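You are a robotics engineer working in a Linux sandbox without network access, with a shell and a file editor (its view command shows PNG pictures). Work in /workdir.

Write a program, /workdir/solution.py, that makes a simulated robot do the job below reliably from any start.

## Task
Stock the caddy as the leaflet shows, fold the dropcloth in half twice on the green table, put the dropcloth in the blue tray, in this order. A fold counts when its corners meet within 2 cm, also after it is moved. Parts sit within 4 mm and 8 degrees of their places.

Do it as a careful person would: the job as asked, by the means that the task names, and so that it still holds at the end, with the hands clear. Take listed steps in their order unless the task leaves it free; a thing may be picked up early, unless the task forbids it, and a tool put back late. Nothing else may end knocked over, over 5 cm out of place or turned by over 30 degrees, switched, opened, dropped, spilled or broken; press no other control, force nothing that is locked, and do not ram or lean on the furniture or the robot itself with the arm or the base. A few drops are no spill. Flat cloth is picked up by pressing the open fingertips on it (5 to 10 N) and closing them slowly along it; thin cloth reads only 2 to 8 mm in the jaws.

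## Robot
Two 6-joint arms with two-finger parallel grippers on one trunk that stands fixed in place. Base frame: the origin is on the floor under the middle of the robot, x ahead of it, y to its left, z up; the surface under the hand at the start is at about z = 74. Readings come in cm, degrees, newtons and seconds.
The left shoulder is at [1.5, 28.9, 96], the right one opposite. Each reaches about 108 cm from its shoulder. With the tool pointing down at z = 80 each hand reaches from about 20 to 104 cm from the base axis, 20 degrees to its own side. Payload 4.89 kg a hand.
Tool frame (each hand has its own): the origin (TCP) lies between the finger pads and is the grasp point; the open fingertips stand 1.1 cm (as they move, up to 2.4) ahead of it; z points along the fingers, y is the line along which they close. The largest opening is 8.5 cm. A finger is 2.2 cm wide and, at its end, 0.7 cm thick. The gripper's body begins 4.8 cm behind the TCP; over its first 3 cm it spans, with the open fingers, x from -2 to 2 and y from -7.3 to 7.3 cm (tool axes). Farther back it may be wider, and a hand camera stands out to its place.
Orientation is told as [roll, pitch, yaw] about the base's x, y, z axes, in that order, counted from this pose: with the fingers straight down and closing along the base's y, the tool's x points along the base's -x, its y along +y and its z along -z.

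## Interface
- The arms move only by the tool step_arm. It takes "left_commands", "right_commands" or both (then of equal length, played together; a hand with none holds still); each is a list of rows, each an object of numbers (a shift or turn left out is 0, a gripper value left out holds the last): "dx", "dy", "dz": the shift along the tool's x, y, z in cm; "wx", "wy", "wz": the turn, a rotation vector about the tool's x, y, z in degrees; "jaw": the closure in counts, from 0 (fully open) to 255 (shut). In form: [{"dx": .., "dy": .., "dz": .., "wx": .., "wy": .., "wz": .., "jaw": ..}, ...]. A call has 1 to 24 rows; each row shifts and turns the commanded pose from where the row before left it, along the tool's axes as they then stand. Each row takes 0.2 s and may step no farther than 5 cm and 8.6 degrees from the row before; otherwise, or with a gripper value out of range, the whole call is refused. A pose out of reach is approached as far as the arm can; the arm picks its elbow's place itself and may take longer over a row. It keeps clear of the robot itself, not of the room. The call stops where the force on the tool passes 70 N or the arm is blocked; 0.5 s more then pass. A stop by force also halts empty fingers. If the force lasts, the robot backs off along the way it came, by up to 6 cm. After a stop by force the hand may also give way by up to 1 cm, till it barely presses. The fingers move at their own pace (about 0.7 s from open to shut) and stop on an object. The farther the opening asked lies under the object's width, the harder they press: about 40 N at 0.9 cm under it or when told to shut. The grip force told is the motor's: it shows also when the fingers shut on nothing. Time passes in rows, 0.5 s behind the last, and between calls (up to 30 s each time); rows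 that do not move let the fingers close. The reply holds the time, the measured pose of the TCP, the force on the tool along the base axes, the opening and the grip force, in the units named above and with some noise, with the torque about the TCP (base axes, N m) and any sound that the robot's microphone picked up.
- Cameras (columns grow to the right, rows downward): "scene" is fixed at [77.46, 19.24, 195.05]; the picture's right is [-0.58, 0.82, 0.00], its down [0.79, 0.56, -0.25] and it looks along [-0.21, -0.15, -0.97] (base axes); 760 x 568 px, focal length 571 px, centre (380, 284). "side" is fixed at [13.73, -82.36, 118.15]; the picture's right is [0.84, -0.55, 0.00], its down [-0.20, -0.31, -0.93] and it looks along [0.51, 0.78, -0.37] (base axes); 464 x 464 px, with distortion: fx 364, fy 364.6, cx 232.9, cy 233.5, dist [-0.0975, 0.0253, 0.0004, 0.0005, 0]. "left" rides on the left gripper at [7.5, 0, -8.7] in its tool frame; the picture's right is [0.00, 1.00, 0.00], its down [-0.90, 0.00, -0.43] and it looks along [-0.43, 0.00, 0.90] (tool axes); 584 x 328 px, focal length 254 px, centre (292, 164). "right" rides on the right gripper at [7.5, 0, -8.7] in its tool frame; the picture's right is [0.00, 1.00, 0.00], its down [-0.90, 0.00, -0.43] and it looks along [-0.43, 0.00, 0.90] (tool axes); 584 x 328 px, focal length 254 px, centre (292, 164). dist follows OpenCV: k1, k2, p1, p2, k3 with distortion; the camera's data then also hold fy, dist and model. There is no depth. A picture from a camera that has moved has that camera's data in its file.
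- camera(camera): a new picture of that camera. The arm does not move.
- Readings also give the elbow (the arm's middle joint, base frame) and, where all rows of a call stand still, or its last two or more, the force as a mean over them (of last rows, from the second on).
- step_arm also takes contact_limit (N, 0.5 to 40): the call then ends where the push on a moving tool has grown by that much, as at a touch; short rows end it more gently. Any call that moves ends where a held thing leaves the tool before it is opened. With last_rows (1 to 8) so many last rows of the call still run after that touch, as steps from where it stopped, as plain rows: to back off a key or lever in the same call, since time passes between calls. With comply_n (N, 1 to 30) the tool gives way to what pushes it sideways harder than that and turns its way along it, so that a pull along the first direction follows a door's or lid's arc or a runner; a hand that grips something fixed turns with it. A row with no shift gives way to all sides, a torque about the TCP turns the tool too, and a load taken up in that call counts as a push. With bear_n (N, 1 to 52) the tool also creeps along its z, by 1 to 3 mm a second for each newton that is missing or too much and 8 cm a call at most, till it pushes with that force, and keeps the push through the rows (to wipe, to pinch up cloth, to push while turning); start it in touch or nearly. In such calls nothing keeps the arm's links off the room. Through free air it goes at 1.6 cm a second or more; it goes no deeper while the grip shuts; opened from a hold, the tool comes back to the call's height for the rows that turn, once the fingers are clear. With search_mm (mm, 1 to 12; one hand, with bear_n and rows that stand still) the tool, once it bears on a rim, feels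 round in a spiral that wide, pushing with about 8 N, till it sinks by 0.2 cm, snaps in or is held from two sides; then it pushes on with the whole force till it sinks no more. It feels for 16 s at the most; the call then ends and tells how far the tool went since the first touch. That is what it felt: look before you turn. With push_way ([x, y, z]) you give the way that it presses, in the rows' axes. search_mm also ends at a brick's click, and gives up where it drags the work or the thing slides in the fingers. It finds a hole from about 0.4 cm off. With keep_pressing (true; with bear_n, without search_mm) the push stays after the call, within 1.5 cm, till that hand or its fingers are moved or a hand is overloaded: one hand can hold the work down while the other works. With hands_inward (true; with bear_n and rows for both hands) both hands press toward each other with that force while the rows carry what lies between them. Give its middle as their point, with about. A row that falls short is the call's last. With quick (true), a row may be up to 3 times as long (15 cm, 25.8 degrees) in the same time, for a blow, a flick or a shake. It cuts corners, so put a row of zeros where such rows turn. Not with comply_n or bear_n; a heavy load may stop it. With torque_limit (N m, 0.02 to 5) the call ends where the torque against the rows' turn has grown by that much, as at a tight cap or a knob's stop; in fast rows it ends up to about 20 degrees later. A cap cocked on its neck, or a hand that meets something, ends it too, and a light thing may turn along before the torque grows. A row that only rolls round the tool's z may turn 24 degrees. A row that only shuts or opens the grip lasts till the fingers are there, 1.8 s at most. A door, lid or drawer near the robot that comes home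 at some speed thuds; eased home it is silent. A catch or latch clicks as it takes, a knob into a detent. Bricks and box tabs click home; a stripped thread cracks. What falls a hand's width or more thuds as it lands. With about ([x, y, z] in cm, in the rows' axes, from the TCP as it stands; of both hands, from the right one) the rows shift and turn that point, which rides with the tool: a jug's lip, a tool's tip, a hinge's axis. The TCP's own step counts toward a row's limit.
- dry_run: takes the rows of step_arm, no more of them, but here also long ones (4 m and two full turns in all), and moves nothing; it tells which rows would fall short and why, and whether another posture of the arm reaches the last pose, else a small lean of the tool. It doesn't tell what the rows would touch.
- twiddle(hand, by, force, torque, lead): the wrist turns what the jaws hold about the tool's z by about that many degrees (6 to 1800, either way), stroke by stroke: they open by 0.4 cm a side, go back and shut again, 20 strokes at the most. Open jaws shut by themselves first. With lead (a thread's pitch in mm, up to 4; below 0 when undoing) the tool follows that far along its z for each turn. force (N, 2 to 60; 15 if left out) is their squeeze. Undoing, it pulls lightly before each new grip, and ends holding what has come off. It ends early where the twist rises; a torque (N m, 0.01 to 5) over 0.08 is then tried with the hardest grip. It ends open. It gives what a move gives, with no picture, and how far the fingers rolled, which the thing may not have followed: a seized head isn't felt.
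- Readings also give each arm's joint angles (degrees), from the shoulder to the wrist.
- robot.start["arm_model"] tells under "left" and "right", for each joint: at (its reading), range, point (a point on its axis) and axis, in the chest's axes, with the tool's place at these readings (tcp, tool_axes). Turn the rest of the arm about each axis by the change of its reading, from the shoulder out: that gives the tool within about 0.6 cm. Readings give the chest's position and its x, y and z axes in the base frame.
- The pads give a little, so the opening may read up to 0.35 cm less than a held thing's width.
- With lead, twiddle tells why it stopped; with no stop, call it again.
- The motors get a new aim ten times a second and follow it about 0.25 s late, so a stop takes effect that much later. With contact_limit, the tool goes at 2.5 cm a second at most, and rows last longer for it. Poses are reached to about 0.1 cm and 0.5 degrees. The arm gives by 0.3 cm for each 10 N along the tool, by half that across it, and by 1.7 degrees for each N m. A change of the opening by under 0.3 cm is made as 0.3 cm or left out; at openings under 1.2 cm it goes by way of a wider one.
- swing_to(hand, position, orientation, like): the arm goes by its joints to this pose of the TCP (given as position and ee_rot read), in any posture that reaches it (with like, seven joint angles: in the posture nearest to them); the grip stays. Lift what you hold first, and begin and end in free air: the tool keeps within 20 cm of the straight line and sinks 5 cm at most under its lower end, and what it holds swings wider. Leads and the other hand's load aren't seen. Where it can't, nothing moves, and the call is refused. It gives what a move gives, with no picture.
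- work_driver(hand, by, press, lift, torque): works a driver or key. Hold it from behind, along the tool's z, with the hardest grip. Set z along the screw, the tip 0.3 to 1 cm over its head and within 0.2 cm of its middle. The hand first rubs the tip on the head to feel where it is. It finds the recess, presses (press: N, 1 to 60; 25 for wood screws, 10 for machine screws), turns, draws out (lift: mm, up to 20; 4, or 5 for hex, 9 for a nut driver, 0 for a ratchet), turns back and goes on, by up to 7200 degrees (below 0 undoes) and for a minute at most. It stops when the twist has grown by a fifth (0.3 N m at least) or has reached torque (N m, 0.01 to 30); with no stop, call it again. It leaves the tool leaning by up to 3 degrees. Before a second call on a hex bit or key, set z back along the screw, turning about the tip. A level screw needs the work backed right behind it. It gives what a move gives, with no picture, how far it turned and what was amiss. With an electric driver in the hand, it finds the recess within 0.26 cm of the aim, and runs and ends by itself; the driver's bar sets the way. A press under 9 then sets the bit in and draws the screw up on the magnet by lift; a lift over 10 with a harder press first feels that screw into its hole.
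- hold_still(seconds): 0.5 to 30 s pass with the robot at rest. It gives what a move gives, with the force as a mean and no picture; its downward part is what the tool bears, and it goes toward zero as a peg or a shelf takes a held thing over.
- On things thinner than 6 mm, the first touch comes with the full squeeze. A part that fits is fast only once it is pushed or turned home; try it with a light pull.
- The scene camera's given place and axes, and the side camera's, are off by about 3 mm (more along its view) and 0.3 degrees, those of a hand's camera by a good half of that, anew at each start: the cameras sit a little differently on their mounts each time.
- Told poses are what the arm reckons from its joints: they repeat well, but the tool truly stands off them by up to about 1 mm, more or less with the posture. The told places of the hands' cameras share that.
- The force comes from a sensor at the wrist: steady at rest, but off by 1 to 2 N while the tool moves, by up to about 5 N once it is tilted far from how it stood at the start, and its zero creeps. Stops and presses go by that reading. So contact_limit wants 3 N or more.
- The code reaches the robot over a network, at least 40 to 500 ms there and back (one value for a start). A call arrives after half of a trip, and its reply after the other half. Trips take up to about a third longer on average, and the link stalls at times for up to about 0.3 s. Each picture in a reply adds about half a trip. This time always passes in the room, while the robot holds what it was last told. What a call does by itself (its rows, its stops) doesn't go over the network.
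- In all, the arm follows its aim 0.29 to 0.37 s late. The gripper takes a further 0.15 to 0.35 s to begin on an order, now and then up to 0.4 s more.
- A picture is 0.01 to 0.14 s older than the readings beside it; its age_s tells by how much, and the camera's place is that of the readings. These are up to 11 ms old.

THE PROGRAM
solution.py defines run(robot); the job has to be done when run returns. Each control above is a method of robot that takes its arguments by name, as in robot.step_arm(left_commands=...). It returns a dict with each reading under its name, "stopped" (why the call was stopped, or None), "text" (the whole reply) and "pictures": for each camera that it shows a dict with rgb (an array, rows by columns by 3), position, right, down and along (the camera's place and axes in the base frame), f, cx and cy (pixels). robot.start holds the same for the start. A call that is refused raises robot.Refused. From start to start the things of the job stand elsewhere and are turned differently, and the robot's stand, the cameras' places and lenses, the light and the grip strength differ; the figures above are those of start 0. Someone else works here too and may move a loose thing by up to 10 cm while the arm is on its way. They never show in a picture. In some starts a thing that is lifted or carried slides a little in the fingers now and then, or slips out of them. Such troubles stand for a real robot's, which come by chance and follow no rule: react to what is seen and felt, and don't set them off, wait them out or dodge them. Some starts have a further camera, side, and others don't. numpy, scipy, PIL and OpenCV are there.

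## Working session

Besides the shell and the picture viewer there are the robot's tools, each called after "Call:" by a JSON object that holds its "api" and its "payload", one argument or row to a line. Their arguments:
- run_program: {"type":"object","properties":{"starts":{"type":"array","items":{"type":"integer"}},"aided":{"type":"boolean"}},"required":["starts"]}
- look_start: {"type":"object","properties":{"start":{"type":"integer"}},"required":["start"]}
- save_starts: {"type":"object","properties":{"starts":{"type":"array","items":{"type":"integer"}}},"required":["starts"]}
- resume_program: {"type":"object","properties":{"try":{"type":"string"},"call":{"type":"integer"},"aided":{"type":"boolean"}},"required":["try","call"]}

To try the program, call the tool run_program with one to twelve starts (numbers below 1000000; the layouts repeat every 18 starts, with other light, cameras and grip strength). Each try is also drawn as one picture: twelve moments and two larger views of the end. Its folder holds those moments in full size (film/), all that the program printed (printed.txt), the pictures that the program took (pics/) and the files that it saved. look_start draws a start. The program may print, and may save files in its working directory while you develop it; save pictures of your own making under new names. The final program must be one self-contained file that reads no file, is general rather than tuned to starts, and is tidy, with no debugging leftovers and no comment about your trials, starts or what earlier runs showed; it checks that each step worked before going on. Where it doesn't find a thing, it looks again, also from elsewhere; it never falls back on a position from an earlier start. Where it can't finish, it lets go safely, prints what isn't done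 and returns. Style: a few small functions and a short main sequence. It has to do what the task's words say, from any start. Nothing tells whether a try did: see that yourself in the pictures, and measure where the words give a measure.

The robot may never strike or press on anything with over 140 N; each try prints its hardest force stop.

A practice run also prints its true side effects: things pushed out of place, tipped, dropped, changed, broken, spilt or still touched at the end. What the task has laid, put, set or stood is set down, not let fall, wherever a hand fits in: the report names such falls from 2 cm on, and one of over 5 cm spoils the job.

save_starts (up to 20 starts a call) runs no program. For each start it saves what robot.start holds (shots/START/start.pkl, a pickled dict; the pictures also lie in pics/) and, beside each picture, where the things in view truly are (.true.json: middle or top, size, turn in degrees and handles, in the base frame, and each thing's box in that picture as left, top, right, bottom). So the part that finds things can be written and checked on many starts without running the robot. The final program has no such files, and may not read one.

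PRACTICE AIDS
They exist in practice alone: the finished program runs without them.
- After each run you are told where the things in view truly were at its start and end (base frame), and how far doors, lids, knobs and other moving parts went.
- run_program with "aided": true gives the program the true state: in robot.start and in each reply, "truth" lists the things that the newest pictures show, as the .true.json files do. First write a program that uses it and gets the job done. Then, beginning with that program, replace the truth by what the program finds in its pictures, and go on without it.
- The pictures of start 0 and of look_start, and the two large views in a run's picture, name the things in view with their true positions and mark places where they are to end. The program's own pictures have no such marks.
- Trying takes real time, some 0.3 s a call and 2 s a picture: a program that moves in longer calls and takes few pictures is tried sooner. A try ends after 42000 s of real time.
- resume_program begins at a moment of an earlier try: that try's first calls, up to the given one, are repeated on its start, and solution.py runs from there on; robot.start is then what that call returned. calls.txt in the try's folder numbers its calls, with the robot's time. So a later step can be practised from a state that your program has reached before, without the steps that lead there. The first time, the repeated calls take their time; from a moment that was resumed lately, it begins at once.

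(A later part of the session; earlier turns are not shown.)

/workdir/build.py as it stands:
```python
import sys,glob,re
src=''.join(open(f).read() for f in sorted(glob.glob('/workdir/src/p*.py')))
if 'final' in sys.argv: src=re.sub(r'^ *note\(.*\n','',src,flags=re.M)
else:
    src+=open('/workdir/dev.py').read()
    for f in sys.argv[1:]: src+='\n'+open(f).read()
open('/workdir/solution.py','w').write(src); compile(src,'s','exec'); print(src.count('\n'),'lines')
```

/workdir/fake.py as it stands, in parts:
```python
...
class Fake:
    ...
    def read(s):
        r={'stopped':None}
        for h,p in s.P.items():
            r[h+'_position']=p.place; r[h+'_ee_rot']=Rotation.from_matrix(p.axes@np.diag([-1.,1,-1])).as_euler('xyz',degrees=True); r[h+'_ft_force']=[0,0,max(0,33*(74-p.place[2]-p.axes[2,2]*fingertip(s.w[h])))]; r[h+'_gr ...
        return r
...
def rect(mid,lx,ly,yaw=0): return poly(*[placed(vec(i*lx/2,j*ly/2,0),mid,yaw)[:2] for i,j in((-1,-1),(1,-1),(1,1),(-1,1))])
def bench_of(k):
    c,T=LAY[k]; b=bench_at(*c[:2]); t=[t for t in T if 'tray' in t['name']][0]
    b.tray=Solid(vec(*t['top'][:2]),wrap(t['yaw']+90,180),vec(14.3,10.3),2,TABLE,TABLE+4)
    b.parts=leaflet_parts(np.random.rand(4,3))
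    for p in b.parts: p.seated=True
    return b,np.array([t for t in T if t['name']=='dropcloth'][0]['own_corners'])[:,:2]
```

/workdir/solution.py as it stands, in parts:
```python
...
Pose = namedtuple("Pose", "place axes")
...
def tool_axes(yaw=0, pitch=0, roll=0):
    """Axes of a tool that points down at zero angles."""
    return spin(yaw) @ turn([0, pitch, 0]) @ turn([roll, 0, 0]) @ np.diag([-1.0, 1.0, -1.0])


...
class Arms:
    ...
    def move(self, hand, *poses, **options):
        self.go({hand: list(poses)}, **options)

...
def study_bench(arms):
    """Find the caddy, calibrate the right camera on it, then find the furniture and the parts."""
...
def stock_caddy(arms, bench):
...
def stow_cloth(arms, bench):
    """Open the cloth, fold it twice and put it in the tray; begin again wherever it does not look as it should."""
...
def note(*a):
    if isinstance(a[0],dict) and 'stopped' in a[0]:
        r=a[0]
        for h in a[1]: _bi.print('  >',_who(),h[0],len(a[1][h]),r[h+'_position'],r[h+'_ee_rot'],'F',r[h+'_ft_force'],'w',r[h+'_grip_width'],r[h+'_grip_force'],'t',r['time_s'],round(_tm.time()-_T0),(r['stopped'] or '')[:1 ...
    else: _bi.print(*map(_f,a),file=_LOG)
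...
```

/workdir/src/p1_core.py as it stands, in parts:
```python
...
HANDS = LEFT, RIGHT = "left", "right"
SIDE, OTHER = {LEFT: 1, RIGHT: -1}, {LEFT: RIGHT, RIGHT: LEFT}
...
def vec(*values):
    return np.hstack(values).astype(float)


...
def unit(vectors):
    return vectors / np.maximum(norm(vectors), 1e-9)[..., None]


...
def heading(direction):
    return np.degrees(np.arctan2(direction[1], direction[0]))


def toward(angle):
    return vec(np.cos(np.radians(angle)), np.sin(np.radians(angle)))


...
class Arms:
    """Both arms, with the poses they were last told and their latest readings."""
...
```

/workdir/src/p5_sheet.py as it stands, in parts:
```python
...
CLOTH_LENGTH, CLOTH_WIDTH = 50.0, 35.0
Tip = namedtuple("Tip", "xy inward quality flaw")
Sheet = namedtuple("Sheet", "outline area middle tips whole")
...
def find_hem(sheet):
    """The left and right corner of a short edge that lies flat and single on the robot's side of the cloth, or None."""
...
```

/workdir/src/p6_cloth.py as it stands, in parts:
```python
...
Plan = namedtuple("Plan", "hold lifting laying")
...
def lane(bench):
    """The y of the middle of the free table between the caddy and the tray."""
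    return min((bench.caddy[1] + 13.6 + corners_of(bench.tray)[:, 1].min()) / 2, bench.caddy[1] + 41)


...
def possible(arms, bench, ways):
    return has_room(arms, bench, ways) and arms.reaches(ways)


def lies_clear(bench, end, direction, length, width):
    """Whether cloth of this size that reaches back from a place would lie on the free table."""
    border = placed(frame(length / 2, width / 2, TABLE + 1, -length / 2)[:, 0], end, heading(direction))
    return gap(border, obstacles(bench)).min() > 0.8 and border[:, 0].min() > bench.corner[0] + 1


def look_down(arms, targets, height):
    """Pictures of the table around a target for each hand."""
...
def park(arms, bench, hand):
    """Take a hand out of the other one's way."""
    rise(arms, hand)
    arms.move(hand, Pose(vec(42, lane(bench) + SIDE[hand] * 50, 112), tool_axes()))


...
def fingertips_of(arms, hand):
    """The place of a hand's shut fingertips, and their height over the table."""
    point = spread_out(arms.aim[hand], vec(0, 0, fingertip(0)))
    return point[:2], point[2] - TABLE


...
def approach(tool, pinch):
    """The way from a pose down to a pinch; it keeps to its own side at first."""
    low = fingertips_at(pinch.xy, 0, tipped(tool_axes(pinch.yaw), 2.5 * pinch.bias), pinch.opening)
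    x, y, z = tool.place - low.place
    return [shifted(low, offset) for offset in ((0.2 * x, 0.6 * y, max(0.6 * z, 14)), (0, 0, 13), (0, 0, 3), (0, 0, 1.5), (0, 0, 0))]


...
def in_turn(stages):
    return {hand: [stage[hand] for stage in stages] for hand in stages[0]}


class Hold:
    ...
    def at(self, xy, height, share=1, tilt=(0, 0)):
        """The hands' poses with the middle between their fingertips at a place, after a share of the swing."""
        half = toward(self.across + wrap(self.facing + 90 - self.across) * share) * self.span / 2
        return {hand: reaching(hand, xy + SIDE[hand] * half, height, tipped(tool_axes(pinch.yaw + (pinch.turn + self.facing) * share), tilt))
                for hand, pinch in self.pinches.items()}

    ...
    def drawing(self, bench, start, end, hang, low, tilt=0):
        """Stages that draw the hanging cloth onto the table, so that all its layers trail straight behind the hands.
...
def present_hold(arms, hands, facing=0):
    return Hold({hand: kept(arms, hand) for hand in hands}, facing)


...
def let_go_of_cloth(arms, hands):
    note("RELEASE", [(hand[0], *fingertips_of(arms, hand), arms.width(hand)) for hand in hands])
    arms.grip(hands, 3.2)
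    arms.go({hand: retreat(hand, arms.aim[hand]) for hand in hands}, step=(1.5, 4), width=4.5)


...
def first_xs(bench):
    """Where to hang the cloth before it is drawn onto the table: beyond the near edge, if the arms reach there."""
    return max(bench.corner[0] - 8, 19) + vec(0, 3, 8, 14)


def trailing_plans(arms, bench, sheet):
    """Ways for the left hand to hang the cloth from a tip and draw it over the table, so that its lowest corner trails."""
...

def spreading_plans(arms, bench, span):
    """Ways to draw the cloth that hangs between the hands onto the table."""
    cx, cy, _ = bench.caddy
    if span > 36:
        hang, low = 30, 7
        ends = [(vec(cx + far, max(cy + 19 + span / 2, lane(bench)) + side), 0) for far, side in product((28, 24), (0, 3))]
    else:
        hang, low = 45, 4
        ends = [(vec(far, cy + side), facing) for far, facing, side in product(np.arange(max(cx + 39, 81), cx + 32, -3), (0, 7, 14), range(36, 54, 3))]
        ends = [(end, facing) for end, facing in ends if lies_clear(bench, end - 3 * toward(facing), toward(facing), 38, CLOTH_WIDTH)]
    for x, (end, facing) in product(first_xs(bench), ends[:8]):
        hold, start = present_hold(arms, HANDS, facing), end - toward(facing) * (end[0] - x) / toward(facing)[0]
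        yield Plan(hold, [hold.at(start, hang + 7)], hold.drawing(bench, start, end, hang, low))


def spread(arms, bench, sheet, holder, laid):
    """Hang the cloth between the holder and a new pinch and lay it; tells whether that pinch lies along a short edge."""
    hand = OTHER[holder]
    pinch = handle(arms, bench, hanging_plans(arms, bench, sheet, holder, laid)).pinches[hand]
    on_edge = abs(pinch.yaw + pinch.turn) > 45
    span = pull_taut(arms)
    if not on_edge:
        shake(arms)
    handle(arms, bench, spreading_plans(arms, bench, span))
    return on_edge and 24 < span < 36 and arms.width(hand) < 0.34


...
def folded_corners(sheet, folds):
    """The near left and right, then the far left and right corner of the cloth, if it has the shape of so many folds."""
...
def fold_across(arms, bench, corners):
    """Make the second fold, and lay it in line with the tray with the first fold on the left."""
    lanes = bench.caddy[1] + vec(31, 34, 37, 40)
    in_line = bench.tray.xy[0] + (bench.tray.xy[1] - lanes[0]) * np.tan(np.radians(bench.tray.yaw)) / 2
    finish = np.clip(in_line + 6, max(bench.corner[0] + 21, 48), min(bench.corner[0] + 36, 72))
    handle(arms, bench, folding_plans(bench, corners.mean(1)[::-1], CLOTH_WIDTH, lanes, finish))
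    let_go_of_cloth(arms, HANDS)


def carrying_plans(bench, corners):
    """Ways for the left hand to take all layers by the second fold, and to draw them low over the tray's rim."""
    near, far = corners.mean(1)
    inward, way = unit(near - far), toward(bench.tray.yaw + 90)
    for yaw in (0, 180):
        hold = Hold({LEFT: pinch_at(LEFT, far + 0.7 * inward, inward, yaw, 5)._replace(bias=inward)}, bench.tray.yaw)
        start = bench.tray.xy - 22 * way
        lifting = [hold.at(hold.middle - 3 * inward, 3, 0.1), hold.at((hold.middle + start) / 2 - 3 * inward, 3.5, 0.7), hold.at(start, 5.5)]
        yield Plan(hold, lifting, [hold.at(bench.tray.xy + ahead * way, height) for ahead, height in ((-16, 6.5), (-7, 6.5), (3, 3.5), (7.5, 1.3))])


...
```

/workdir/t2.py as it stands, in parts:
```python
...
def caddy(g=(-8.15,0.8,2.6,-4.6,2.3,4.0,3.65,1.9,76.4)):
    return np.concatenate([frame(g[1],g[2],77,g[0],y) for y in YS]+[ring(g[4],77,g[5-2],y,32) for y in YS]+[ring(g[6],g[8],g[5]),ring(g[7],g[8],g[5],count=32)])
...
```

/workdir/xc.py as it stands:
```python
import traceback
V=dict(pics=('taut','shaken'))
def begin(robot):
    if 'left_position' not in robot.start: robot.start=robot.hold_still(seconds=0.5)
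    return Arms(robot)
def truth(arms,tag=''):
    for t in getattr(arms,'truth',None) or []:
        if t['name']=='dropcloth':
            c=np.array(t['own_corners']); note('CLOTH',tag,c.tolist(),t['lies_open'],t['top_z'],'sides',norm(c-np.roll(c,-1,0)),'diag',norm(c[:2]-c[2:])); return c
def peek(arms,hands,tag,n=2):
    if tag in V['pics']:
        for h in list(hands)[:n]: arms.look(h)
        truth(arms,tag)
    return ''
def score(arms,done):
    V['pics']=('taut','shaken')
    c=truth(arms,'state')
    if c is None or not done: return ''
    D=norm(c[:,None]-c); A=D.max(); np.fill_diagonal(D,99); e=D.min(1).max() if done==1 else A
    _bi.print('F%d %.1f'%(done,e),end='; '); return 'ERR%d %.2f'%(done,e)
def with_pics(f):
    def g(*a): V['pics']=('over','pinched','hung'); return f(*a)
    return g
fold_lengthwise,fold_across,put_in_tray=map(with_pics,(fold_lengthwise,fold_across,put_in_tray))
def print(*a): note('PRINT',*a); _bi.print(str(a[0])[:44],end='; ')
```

```bash
cd /workdir && python3 - <<'E'
s=open('src/p6_cloth.py').read()
s=s.replace('''        lifting = [hold.at(hold.middle - 3 * inward, 3, 0.1), hold.at((hold.middle + start) / 2 - 3 * inward, 3.5, 0.7), hold.at(start, 5.5)]
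''','''        lifting = [hold.at(hold.middle - 3 * inward, 3, 0.1), hold.at(hold.middle - 5 * inward + 9 * way, 3.5, 0.5), hold.at(start, 5.5)]
''')
s=s.replace('''    """Make the second fold, and lay it in line with the tray with the first fold on the left."""
    lanes = bench.caddy[1] + vec(31, 34, 37, 40)
    in_line = bench.tray.xy[0] + (bench.tray.xy[1] - lanes[0]) * np.tan(np.radians(bench.tray.yaw)) / 2
    finish = np.clip(in_line + 6, max(bench.corner[0] + 21, 48), min(bench.corner[0] + 36, 72))
''','''    """Make the second fold, and lay it so that there is room to turn it toward the tray."""
    lanes = bench.caddy[1] + vec(31, 34, 37, 40)
    in_line = bench.tray.xy[0] + 35 * np.sin(np.radians(bench.tray.yaw))
    finish = np.clip(in_line - 5, max(bench.corner[0] + 22, 48), min(bench.corner[0] + 36, 72))
''')
open('src/p6_cloth.py','w').write(s)
E
cat > t51.py <<'E'
exec(open('fake.py').read())
import traceback
def peek(*a): pass
VERB='v' in sys.argv
def attempt(name,f,*a):
    R.fails.clear(); n=R.rows; t=time.process_time(); R.cpu=0
    try: r=f(*a); print(' ',name,'ok(%d) %ds cpu%.1f;'%(len(R.fails),round((R.rows-n)*0.2),time.process_time()-t-R.cpu),end=''); return r
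    except Setback as e: print(name,'FAILED',e,len(R.fails),R.fails[:3]); raise
def timed(f):
    def g(s,**k):
        t=time.process_time(); r=f(s,**k); s.cpu=getattr(s,'cpu',0)+time.process_time()-t; return r
    return g
Fake.dry_run=timed(Fake.dry_run); Fake.step_arm=timed(Fake.step_arm)
def past(h):
    for back in (23,42): look_down(arms,{OTHER[h]:vec(max(fingertips_of(arms,h)[0][0]-back,30),lane(b)+SIDE[OTHER[h]]*5)},54)
def both(): look_down(arms,{h:vec(b.caddy[0]+8,lane(b)+SIDE[h]*15) for h in HANDS},50)
def pull_taut(arms): return present_hold(arms,HANDS).span
def step(name,h,rel,inw,edge=None):
    global short_edges
    past(h); hx=fingertips_of(arms,h)[0]
    short_edges=lambda s,held: [] if edge is None else [(hx+rel,unit(-vec(*rel)),toward(heading(-vec(*rel))+edge))]
    r=attempt(name,spread,arms,b,Sheet(None,0,0,[Tip(hx+rel,toward(inw),1,0.3)],True),h,True)
    return np.array([fingertips_of(arms,x)[0] for x in HANDS])
for k in [int(a) for a in sys.argv[1:] if a.isdigit()]:
  try:
    b,c=bench_of(k); R=Fake(); arms=Arms(R); print('\nLAYOUT',k,b.caddy[:2],'lane %.0f'%(lane(b)-b.caddy[1]),b.tray.xy-b.caddy[:2],b.tray.yaw,end=''); both()
    sh=Sheet(None,0,0,[Tip(c[i],unit(c.mean(0)-c[i]),1,0.3) for i in(3,1)],True)
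    park(arms,b,RIGHT); attempt('trail',handle,arms,b,trailing_plans(arms,b,sh))
    step('diag',LEFT,vec(-36,-22),30); let_go_of_cloth(arms,[LEFT])
    if 'long' in sys.argv: step('long',RIGHT,vec(-28,33),-30); let_go_of_cloth(arms,[RIGHT]); ends=step('edge',LEFT,vec(-27,-12),40,-90); let_go_of_cloth(arms,[LEFT]); h=RIGHT
    else:
        step('edge',RIGHT,vec(-25,18),10,90); let_go_of_cloth(arms,[RIGHT]); ends=step('edge2',LEFT,vec(-3,-31),130,90); let_go_of_cloth(arms,[RIGHT]); h=LEFT
    d=toward(heading(ends[0]-ends[1])-90); end=np.mean(ends,0)
    past(h); let_go_of_cloth(arms,[h]); both()
    hem=find_hem(rect(end-d*21,46,35,heading(d))); print(' hem',(hem-b.corner).round().tolist(),end='')
    attempt('F1',fold_lengthwise,arms,b,hem); m=np.mean([fingertips_of(arms,x)[0] for x in HANDS],0); both()
    attempt('F2',fold_across,arms,b,folded_corners(rect(m-(12.5,0),25.5,35.3),1)); m=np.mean([fingertips_of(arms,x)[0] for x in HANDS],0); both()
    print(' at',(m-b.caddy[:2]).round(),end=''); park(arms,b,RIGHT)
    attempt('carry',handle,arms,b,carrying_plans(b,folded_corners(rect(m-(9,0),18,25.7),2)),10); let_go_of_cloth(arms,[LEFT])
  except Setback: print(traceback.format_exc()[-300:],R.fails[-2:])
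E
(python3 t51.py 0 1 2 3 4 5 6 7 8 > /tmp/a.txt 2>&1 & python3 t51.py 9 10 11 12 13 14 15 16 17 > /tmp/b.txt 2>&1; wait); cat /tmp/a.txt /tmp/b.txt
```

```text
LAYOUT 0 [ 44. -28.] lane 38 [15.7 79. ] 18.0  trail ok(0) 25s cpu0.1;  diag ok(0) 27s cpu0.2;  edge ok(0) 28s cpu0.5;  edge2 ok(0) 27s cpu0.5; hem [[7.0, 80.0], [11.0, 45.0]]  F1 ok(0) 25s cpu0.1;  F2 ok(0) 23s cpu0.3; at [23. 31.]  carry ok(0) 19s cpu0.0;
LAYOUT 1 [ 54. -23.] lane 41 [20.7 89.7] 4.0  trail ok(0) 24s cpu0.1;  diag ok(0) 27s cpu0.2;  edge ok(0) 28s cpu0.5;edge2 FAILED there is no room to handle the cloth 4 [('r', 0, [79.0, 13.0, 102.0], [31.0, 79.0, 2.0, 50.0, 89.0, 99.0]), ('r', 0, [79.0, 13.0, 102.0], [32.0, 62.0, 17.0, 64.0, 90.0, -24.0]), ('r', 0, [80.0, 14.0, 102.0], [30.0, 61.0, 7.0, 63.0, 90.0, -2.0])]
ging_plans(arms, bench, sheet, holder, laid)).pinches[hand]
            ~~~~~~^^^^^^^^^^^^^^^^^^^^^^^^^^^^^^^^^^^^^^^^^^^^^^^^^^^^^^^^^^^^^^
  File "/workdir/src/p6_cloth.py", line 271, in handle
    raise Setback("there is no room to handle the cloth")
Setback: there is no room to handle the cloth
 [('r', 0, [80.0, 14.0, 102.0], [30.0, 61.0, 7.0, 63.0, 90.0, -2.0]), ('r', 0, [80.0, 14.0, 102.0], [31.0, 79.0, 2.0, 50.0, 88.0, 129.0])]

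LAYOUT 2 [ 34. -23.] lane 39 [17.  81.6] -20.0  trail ok(0) 23s cpu0.1;  diag ok(0) 26s cpu0.2;edge FAILED there is no room to handle the cloth 0 []
 line 390, in spread
    handle(arms, bench, spreading_plans(arms, bench, span))
    ~~~~~~^^^^^^^^^^^^^^^^^^^^^^^^^^^^^^^^^^^^^^^^^^^^^^^^^
  File "/workdir/src/p6_cloth.py", line 271, in handle
    raise Setback("there is no room to handle the cloth")
Setback: there is no room to handle the cloth
 []

LAYOUT 3 [ 39. -33.] lane 38 [18.8 76.5] -5.0  trail ok(0) 24s cpu0.1;  diag ok(0) 27s cpu0.2;edge FAILED there is no room to handle the cloth 0 []
 line 390, in spread
    handle(arms, bench, spreading_plans(arms, bench, span))
    ~~~~~~^^^^^^^^^^^^^^^^^^^^^^^^^^^^^^^^^^^^^^^^^^^^^^^^^
  File "/workdir/src/p6_cloth.py", line 271, in handle
    raise Setback("there is no room to handle the cloth")
Setback: there is no room to handle the cloth
 []

LAYOUT 4 [ 39. -28.] lane 41 [13.3 81.8] -2.0  trail ok(0) 24s cpu0.1;  diag ok(0) 27s cpu0.2;  edge ok(0) 28s cpu0.4;  edge2 ok(0) 27s cpu0.4; hem [[11.0, 85.0], [11.0, 50.0]]  F1 ok(0) 25s cpu0.1;  F2 ok(0) 22s cpu0.5; at [10. 31.]  carry ok(0) 18s cpu0.1;
LAYOUT 5 [ 39. -38.] lane 41 [ 9.2 87.1] -11.0  trail ok(0) 24s cpu0.1;  diag ok(0) 27s cpu0.3;  edge ok(1) 25s cpu0.6;  edge2 ok(0) 27s cpu0.6; hem [[11.0, 85.0], [11.0, 50.0]]  F1 ok(0) 25s cpu0.2;  F2 ok(0) 22s cpu0.5; at [10. 31.]  carry ok(0) 19s cpu0.1;
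LAYOUT 6 [ 54. -33.] lane 40 [18.7 81.2] 6.0  trail ok(0) 24s cpu0.1;  diag ok(0) 27s cpu0.3;edge FAILED there is no room to handle the cloth 0 []
 line 390, in spread
    handle(arms, bench, spreading_plans(arms, bench, span))
    ~~~~~~^^^^^^^^^^^^^^^^^^^^^^^^^^^^^^^^^^^^^^^^^^^^^^^^^
  File "/workdir/src/p6_cloth.py", line 271, in handle
    raise Setback("there is no room to handle the cloth")
Setback: there is no room to handle the cloth
 []

LAYOUT 7 [ 39. -33.] lane 40 [ 9.4 82.4] 17.0  trail ok(0) 24s cpu0.1;  diag ok(0) 27s cpu0.3;  edge ok(0) 28s cpu0.6;  edge2 ok(0) 27s cpu0.6; hem [[11.0, 85.0], [11.0, 50.0]]  F1 ok(0) 25s cpu0.2;  F2 ok(0) 22s cpu0.6; at [16. 31.]  carry ok(0) 19s cpu0.1;
LAYOUT 8 [ 49. -33.] lane 41 [14.5 85.2] -23.0  trail ok(0) 24s cpu0.1;  diag ok(0) 27s cpu0.3;  edge ok(0) 28s cpu0.8;  edge2 ok(0) 27s cpu0.8; hem [[8.0, 85.0], [8.0, 50.0]]  F1 ok(0) 24s cpu0.2;  F2 ok(0) 21s cpu0.6; at [10. 31.]  carry ok(0) 19s cpu0.1;
LAYOUT 9 [ 49. -38.] lane 39 [ 7.4 80.5] 11.0  trail ok(0) 24s cpu0.1;  diag ok(0) 27s cpu0.2;  edge ok(0) 28s cpu0.5;  edge2 ok(0) 27s cpu0.5; hem [[7.0, 80.0], [11.0, 45.0]]  F1 ok(0) 25s cpu0.1;  F2 ok(0) 22s cpu0.4; at [11. 31.]  carry ok(0) 19s cpu0.0;
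LAYOUT 10 [ 54. -38.] lane 37 [ 8.4 77.1] 17.0  trail ok(0) 24s cpu0.1;  diag ok(0) 27s cpu0.2;  edge ok(0) 28s cpu0.6;  edge2 ok(0) 27s cpu0.5; hem [[5.0, 74.0], [14.0, 40.0]]  F1 ok(0) 25s cpu0.1;  F2 ok(0) 22s cpu0.3; at [15. 31.]  carry ok(0) 19s cpu0.0;
LAYOUT 11 [ 44. -33.] lane 41 [19.3 82.6] 1.0  trail ok(0) 24s cpu0.1;  diag ok(0) 27s cpu0.2;  edge ok(0) 28s cpu0.5;  edge2 ok(0) 27s cpu0.5; hem [[8.0, 85.0], [8.0, 50.0]]  F1 ok(0) 24s cpu0.1;  F2 ok(0) 22s cpu0.3; at [16. 31.]  carry ok(0) 18s cpu0.0;
LAYOUT 12 [ 54. -48.] lane 41 [ 7.5 84.6] 0.0  trail ok(0) 24s cpu0.1;  diag ok(0) 27s cpu0.2;  edge ok(1) 25s cpu0.4;  edge2 ok(0) 27s cpu0.4; hem [[8.0, 85.0], [8.0, 50.0]]  F1 ok(0) 24s cpu0.1;  F2 ok(0) 21s cpu0.3; at [10. 31.]  carry ok(0) 19s cpu0.0;
LAYOUT 13 [ 39. -48.] lane 41 [16.4 82.7] 3.0  trail ok(0) 23s cpu0.1;  diag ok(0) 27s cpu0.2;  edge ok(1) 25s cpu0.4;  edge2 ok(0) 27s cpu0.4; hem [[11.0, 85.0], [11.0, 50.0]]  F1 ok(0) 25s cpu0.1;  F2 ok(8) 22s cpu2.1; at [15. 37.]  carry ok(0) 18s cpu0.0;
LAYOUT 14 [ 49. -33.] lane 41 [12.6 87.1] -5.0  trail ok(0) 24s cpu0.1;  diag ok(0) 27s cpu0.2;  edge ok(0) 28s cpu0.5;  edge2 ok(0) 27s cpu0.5; hem [[8.0, 85.0], [8.0, 50.0]]  F1 ok(0) 24s cpu0.1;  F2 ok(0) 21s cpu0.3; at [10. 31.]  carry ok(0) 19s cpu0.0;
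LAYOUT 15 [ 39. -48.] lane 40 [19.5 83.7] -21.0  trail ok(0) 24s cpu0.1;  diag ok(0) 27s cpu0.2;  edge ok(1) 25s cpu0.4;  edge2 ok(0) 27s cpu0.4; hem [[11.0, 85.0], [11.0, 50.0]]  F1 ok(0) 25s cpu0.1;  F2 ok(8) 22s cpu2.2; at [10. 37.]  carry ok(0) 18s cpu0.0;
LAYOUT 16 [ 44. -38.] lane 41 [19.  83.2] 6.0  trail ok(0) 24s cpu0.1;  diag ok(0) 27s cpu0.2;  edge ok(0) 28s cpu0.5;  edge2 ok(0) 27s cpu0.5; hem [[8.0, 85.0], [8.0, 50.0]]  F1 ok(0) 24s cpu0.2;  F2 ok(0) 22s cpu0.4; at [19. 31.]  carry ok(0) 19s cpu0.0;
LAYOUT 17 [ 44. -33.] lane 41 [21.5 86.4] 2.0  trail ok(0) 24s cpu0.1;  diag ok(0) 27s cpu0.2;  edge ok(0) 28s cpu0.5;  edge2 ok(0) 27s cpu0.5; hem [[8.0, 85.0], [8.0, 50.0]]  F1 ok(0) 24s cpu0.1;  F2 ok(0) 22s cpu0.3; at [19. 31.]  carry ok(0) 19s cpu0.0;
```

```bash
cd /workdir && python3 - <<'E'
s=open('src/p6_cloth.py').read()
s=s.replace("(0.2 * x, 0.6 * y, max(0.6 * z, 14))","(0.2 * x, 0.6 * y, np.clip(0.6 * z, 14, 19))")
a=s.index('def spreading_plans'); b=s.index('def spread(arms')
s=s[:a]+'''def spreading_plans(arms, bench, span):
    """Ways to draw the cloth that hangs between the hands onto the table."""
    cx, cy, _ = bench.caddy
    if span > 36:
        hang, low = 30, 7
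        ends = [(vec(cx + far, max(cy + 19 + span / 2, lane(bench)) + side), 0) for far, side in product((28, 24), (0, 3))]
    else:
        hang, low = 45, 4
        ends = ((vec(far, cy + side), facing) for far, facing, side in product(np.arange(max(cx + 39, 81), cx + 29, -3), (0, 7, 14), range(36, 54, 2))
                if lies_clear(bench, vec(far, cy + side) - 3 * toward(facing), toward(facing), 38, CLOTH_WIDTH))
    for end, facing in ends:
        hold = present_hold(arms, HANDS, facing)
        for x in first_xs(bench) if possible(arms, bench, in_turn([hold.at(end, 20), hold.at(end, low)])) else ():
            start = end - toward(facing) * (end[0] - x) / toward(facing)[0]
            yield Plan(hold, [hold.at(start, hang + 7)], hold.drawing(bench, start, end, hang, low))


'''+s[b:]
open('src/p6_cloth.py','w').write(s)
E
(python3 t51.py 0 1 2 3 6 10 > /tmp/a.txt 2>&1 & python3 t51.py long 0 1 2 3 6 10 12 13 15 > /tmp/b.txt 2>&1; wait); cat /tmp/a.txt /tmp/b.txt
```

```text
LAYOUT 0 [ 44. -28.] lane 38 [15.7 79. ] 18.0  trail ok(0) 25s cpu0.1;  diag ok(0) 27s cpu0.4;  edge ok(0) 28s cpu0.4;  edge2 ok(0) 27s cpu0.5; hem [[7.0, 78.0], [11.0, 43.0]]  F1 ok(0) 25s cpu0.2;  F2 ok(0) 24s cpu0.6; at [23. 31.]  carry ok(0) 19s cpu0.1;
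LAYOUT 1 [ 54. -23.] lane 41 [20.7 89.7] 4.0  trail ok(0) 24s cpu0.1;  diag ok(0) 27s cpu0.4;  edge ok(0) 28s cpu0.5;edge2 FAILED there is no room to handle the cloth 4 [('r', 0, [79.0, 13.0, 95.0], [30.0, 69.0, 4.0, 73.0, 89.0, 111.0]), ('r', 0, [79.0, 13.0, 95.0], [30.0, 71.0, 2.0, 69.0, 90.0, -40.0]), ('r', 0, [80.0, 13.0, 95.0], [30.0, 64.0, 17.0, 75.0, 90.0, -2.0])]
ging_plans(arms, bench, sheet, holder, laid)).pinches[hand]
            ~~~~~~^^^^^^^^^^^^^^^^^^^^^^^^^^^^^^^^^^^^^^^^^^^^^^^^^^^^^^^^^^^^^^
  File "/workdir/src/p6_cloth.py", line 271, in handle
    raise Setback("there is no room to handle the cloth")
Setback: there is no room to handle the cloth
 [('r', 0, [80.0, 13.0, 95.0], [30.0, 64.0, 17.0, 75.0, 90.0, -2.0]), ('r', 0, [80.0, 13.0, 95.0], [29.0, 85.0, 2.0, 57.0, 89.0, 155.0])]

LAYOUT 2 [ 34. -23.] lane 39 [17.  81.6] -20.0  trail ok(0) 23s cpu0.1;  diag ok(0) 26s cpu0.4;  edge ok(0) 28s cpu1.1;  edge2 ok(0) 26s cpu0.5; hem [[13.0, 83.0], [13.0, 48.0]]  F1 ok(0) 24s cpu0.2;  F2 ok(0) 21s cpu0.5; at [15. 31.]  carry ok(0) 18s cpu0.0;
LAYOUT 3 [ 39. -33.] lane 38 [18.8 76.5] -5.0  trail ok(0) 24s cpu0.1;  diag ok(0) 27s cpu0.3;  edge ok(0) 28s cpu0.8;  edge2 ok(0) 27s cpu0.8; hem [[5.0, 72.0], [14.0, 38.0]]  F1 ok(0) 26s cpu0.2;  F2 ok(0) 22s cpu0.4; at [12. 31.]  carry ok(0) 18s cpu0.1;
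LAYOUT 6 [ 54. -33.] lane 40 [18.7 81.2] 6.0  trail ok(0) 24s cpu0.1;  diag ok(0) 27s cpu0.3;  edge ok(0) 28s cpu0.5;  edge2 ok(0) 26s cpu0.4; hem [[8.0, 81.0], [8.0, 46.0]]  F1 ok(0) 24s cpu0.2;  F2 ok(0) 22s cpu0.6; at [19. 31.]  carry ok(0) 18s cpu0.1;
LAYOUT 10 [ 54. -38.] lane 37 [ 8.4 77.1] 17.0  trail ok(0) 24s cpu0.1;  diag ok(0) 27s cpu0.3;  edge ok(0) 28s cpu0.6;  edge2 ok(0) 27s cpu0.3; hem [[7.0, 78.0], [11.0, 43.0]]  F1 ok(0) 24s cpu0.1;  F2 ok(0) 22s cpu0.3; at [15. 31.]  carry ok(0) 19s cpu0.0;
LAYOUT 0 [ 44. -28.] lane 38 [15.7 79. ] 18.0  trail ok(0) 25s cpu0.1;  diag ok(0) 27s cpu0.4;  long ok(0) 26s cpu0.4;  edge ok(1) 25s cpu0.7; hem [[5.0, 78.0], [14.0, 44.0]]  F1 ok(0) 25s cpu0.2;  F2 ok(0) 24s cpu0.4; at [23. 31.]  carry ok(0) 19s cpu0.0;
LAYOUT 1 [ 54. -23.] lane 41 [20.7 89.7] 4.0  trail ok(0) 24s cpu0.1;  diag ok(0) 27s cpu0.2;  long ok(0) 26s cpu0.2;  edge ok(1) 25s cpu0.3; hem [[8.0, 81.0], [8.0, 46.0]]  F1 ok(0) 24s cpu0.1;  F2 ok(0) 22s cpu0.3; at [19. 31.]  carry ok(0) 19s cpu0.0;
LAYOUT 2 [ 34. -23.] lane 39 [17.  81.6] -20.0  trail ok(0) 23s cpu0.1;  diag ok(0) 26s cpu0.2;  long ok(0) 25s cpu0.3;  edge ok(1) 23s cpu0.9; hem [[4.0, 81.0], [4.0, 46.0]]  F1 ok(0) 23s cpu0.1;  F2 ok(0) 21s cpu0.4; at [15. 31.]  carry ok(0) 18s cpu0.0;
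LAYOUT 3 [ 39. -33.] lane 38 [18.8 76.5] -5.0  trail ok(0) 24s cpu0.1;  diag ok(0) 27s cpu0.2;  long ok(0) 26s cpu0.2;  edge ok(1) 24s cpu0.5; hem [[5.0, 81.0], [5.0, 46.0]]  F1 ok(0) 25s cpu0.1;  F2 ok(0) 22s cpu0.3; at [12. 31.]  carry ok(0) 18s cpu0.0;
LAYOUT 6 [ 54. -33.] lane 40 [18.7 81.2] 6.0  trail ok(0) 24s cpu0.1;  diag ok(0) 27s cpu0.2;  long ok(0) 26s cpu0.2;  edge ok(1) 25s cpu0.3; hem [[8.0, 81.0], [8.0, 46.0]]  F1 ok(0) 24s cpu0.1;  F2 ok(0) 22s cpu0.3; at [19. 31.]  carry ok(0) 18s cpu0.0;
LAYOUT 10 [ 54. -38.] lane 37 [ 8.4 77.1] 17.0  trail ok(0) 24s cpu0.1;  diag ok(0) 27s cpu0.2;  long ok(0) 26s cpu0.2;  edge ok(1) 25s cpu0.4; hem [[5.0, 78.0], [14.0, 44.0]]  F1 ok(0) 25s cpu0.1;  F2 ok(0) 22s cpu0.4; at [15. 31.]  carry ok(0) 19s cpu0.0;
LAYOUT 12 [ 54. -48.] lane 41 [ 7.5 84.6] 0.0  trail ok(0) 24s cpu0.1;  diag ok(0) 27s cpu0.2;  long ok(0) 26s cpu0.2;  edge ok(1) 25s cpu0.3; hem [[8.0, 87.0], [8.0, 52.0]]  F1 ok(0) 24s cpu0.1;  F2 ok(0) 22s cpu0.3; at [10. 31.]  carry ok(0) 19s cpu0.0;
LAYOUT 13 [ 39. -48.] lane 41 [16.4 82.7] 3.0  trail ok(0) 23s cpu0.1;  diag ok(0) 27s cpu0.2;  long ok(0) 26s cpu0.2;  edge ok(1) 25s cpu0.3; hem [[11.0, 87.0], [11.0, 52.0]]  F1 ok(0) 25s cpu0.1;  F2 ok(8) 22s cpu2.1; at [15. 37.]  carry ok(0) 18s cpu0.1;
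LAYOUT 15 [ 39. -48.] lane 40 [19.5 83.7] -21.0  trail ok(0) 24s cpu0.1;  diag ok(0) 27s cpu0.2;  long ok(0) 26s cpu0.2;  edge ok(1) 24s cpu0.8; hem [[5.0, 81.0], [5.0, 46.0]]  F1 ok(0) 25s cpu0.1;  F2 ok(8) 22s cpu2.0; at [10. 37.]  carry ok(0) 18s cpu0.0;
```

```bash
cd /workdir && cp x2.py old_x2_v6.py && cat > x2.py <<'E'
BUDGET=125*60
class Late(Exception): pass
_handle=handle
def handle(arms,bench,plans,force=8):
    if _tm.time()-_T0>BUDGET+(20*60 if plans.__name__ in('folding_plans','carrying_plans','spreading_plans') else 0): raise Late()
    _bi.print(plans.__name__[0],end='')
    return _handle(arms,bench,plans,force)
def run(robot):
    arms=begin(robot)
    try:
        arms.move(LEFT, Pose(vec(45, 45, 108), tool_axes()))
        bench=study_bench(arms)
        try: stock_caddy(arms,bench)
        except Unfinished as e: print(e)
        note('STOCKED',[p.seated for p in bench.parts])
        stow_cloth(arms,bench); score(arms,3); _bi.print('DONE')
    except Late: _bi.print('late')
    except Exception as e: note('EXC',traceback.format_exc()); _bi.print('EXC',repr(e)[:90])
E
python3 build.py xc.py x2.py && python3 - <<'E'
import re
s=open('/workdir/solution.py').read()
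import ast,builtins
t=ast.parse(s)
defined=set(dir(builtins))
for n in ast.walk(t):
    if isinstance(n,(ast.FunctionDef,ast.ClassDef)): defined.add(n.name)
    elif isinstance(n,ast.Name) and isinstance(n.ctx,ast.Store): defined.add(n.id)
    elif isinstance(n,ast.arg): defined.add(n.arg)
    elif isinstance(n,ast.alias): defined.add((n.asname or n.name).split('.')[0])
    elif isinstance(n,ast.ExceptHandler) and n.name: defined.add(n.name)
print({n.id for n in ast.walk(t) if isinstance(n,ast.Name) and n.id not in defined})
E
cat t48.py; cat t32.py
```

```text
1685 lines
set()
exec(open('t32.py').read().split("if __name__")[0])
for s in (91,92,93,94,95,96,97,98,101,103,105,107):
    b,St=states(s,'017')
    for k,(ds,marks,name) in enumerate(St):
        if name=='spreadi':
            sh=see_cloth([P(d) for d in ds],b); c=np.array([t for d in ds for t in thing(d,'dropcloth')][0]['own_corners'])[:,:2]
            for xy,al,inw in short_edges(sh,marks[0]):
                j=norm(c-xy).argmin(); h=norm(c-marks[0]).argmin()
                print(s,k,'err %.1f'%norm(c-xy).min(),'pair',j,h,'dist %.0f'%norm(xy-marks[0]),'inside',cv2.pointPolygonTest(sh.outline.astype(np.float32),tuple(xy+2*al+3.6*inw),True).__round__(1))
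exec(open('dv.py').read())
import sys,re
LAY=pickle.load(open('layouts.pkl','rb'))
def states(s,run):
    b=bench_at(*LAY[s%18][0][:2]); out=[]; cur=[]
    log=open(f'runs/{run}_start{s}/log.txt').read().split('\n')
    files={int(re.search(r'snap(\d+)',f).group(1)):f for f in glob.glob(f'runs/{run}_start{s}/snap*.pkl')}
    for l in log:
        if l.startswith('  snap') and 'look_down' in l: cur.append(int(l.split()[1]))
        elif l.startswith('tray'): cur=[]
        elif l.startswith('sheet'): out.append([cur,[],'']); cur=[]
        elif l.startswith('PLAN') and out:
            out[-1][1]=[vec(*map(float,m.split())) for m in re.findall(r'\[([^\]]*)\]',l[:l.index(')')])]; out[-1][2]=l.split()[1][:7]
    return b,[([pickle.load(open(files[k],'rb')) for k in ks],m,n) for ks,m,n in out]
if __name__=='__main__':
    rows=[]; lo,hi=map(int,sys.argv[2].split('-')); cell=float(sys.argv[3])
    for s in map(int,sys.argv[4:]):
        b,St=states(s,sys.argv[1]); ims=[]
        for ds,marks,name in St[lo:hi]:
            pics=[P(d) for d in ds]; sh=see_cloth(pics,b); c=[t for d in ds for t in thing(d,'dropcloth')]
            ims.append(show_sheet(pics,b,sh,c[0]['own_corners'] if c else None,half=(30,32),cell=cell,marks=marks)); cv2.putText(ims[-1],f'{s} {name}',(4,30),0,0.45,(255,255,255))
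        ims+=[ims[0]*0]*(hi-lo-len(ims)); rows.append(np.hstack(ims))
    cv2.imwrite('v/a.png',np.vstack(rows))
```

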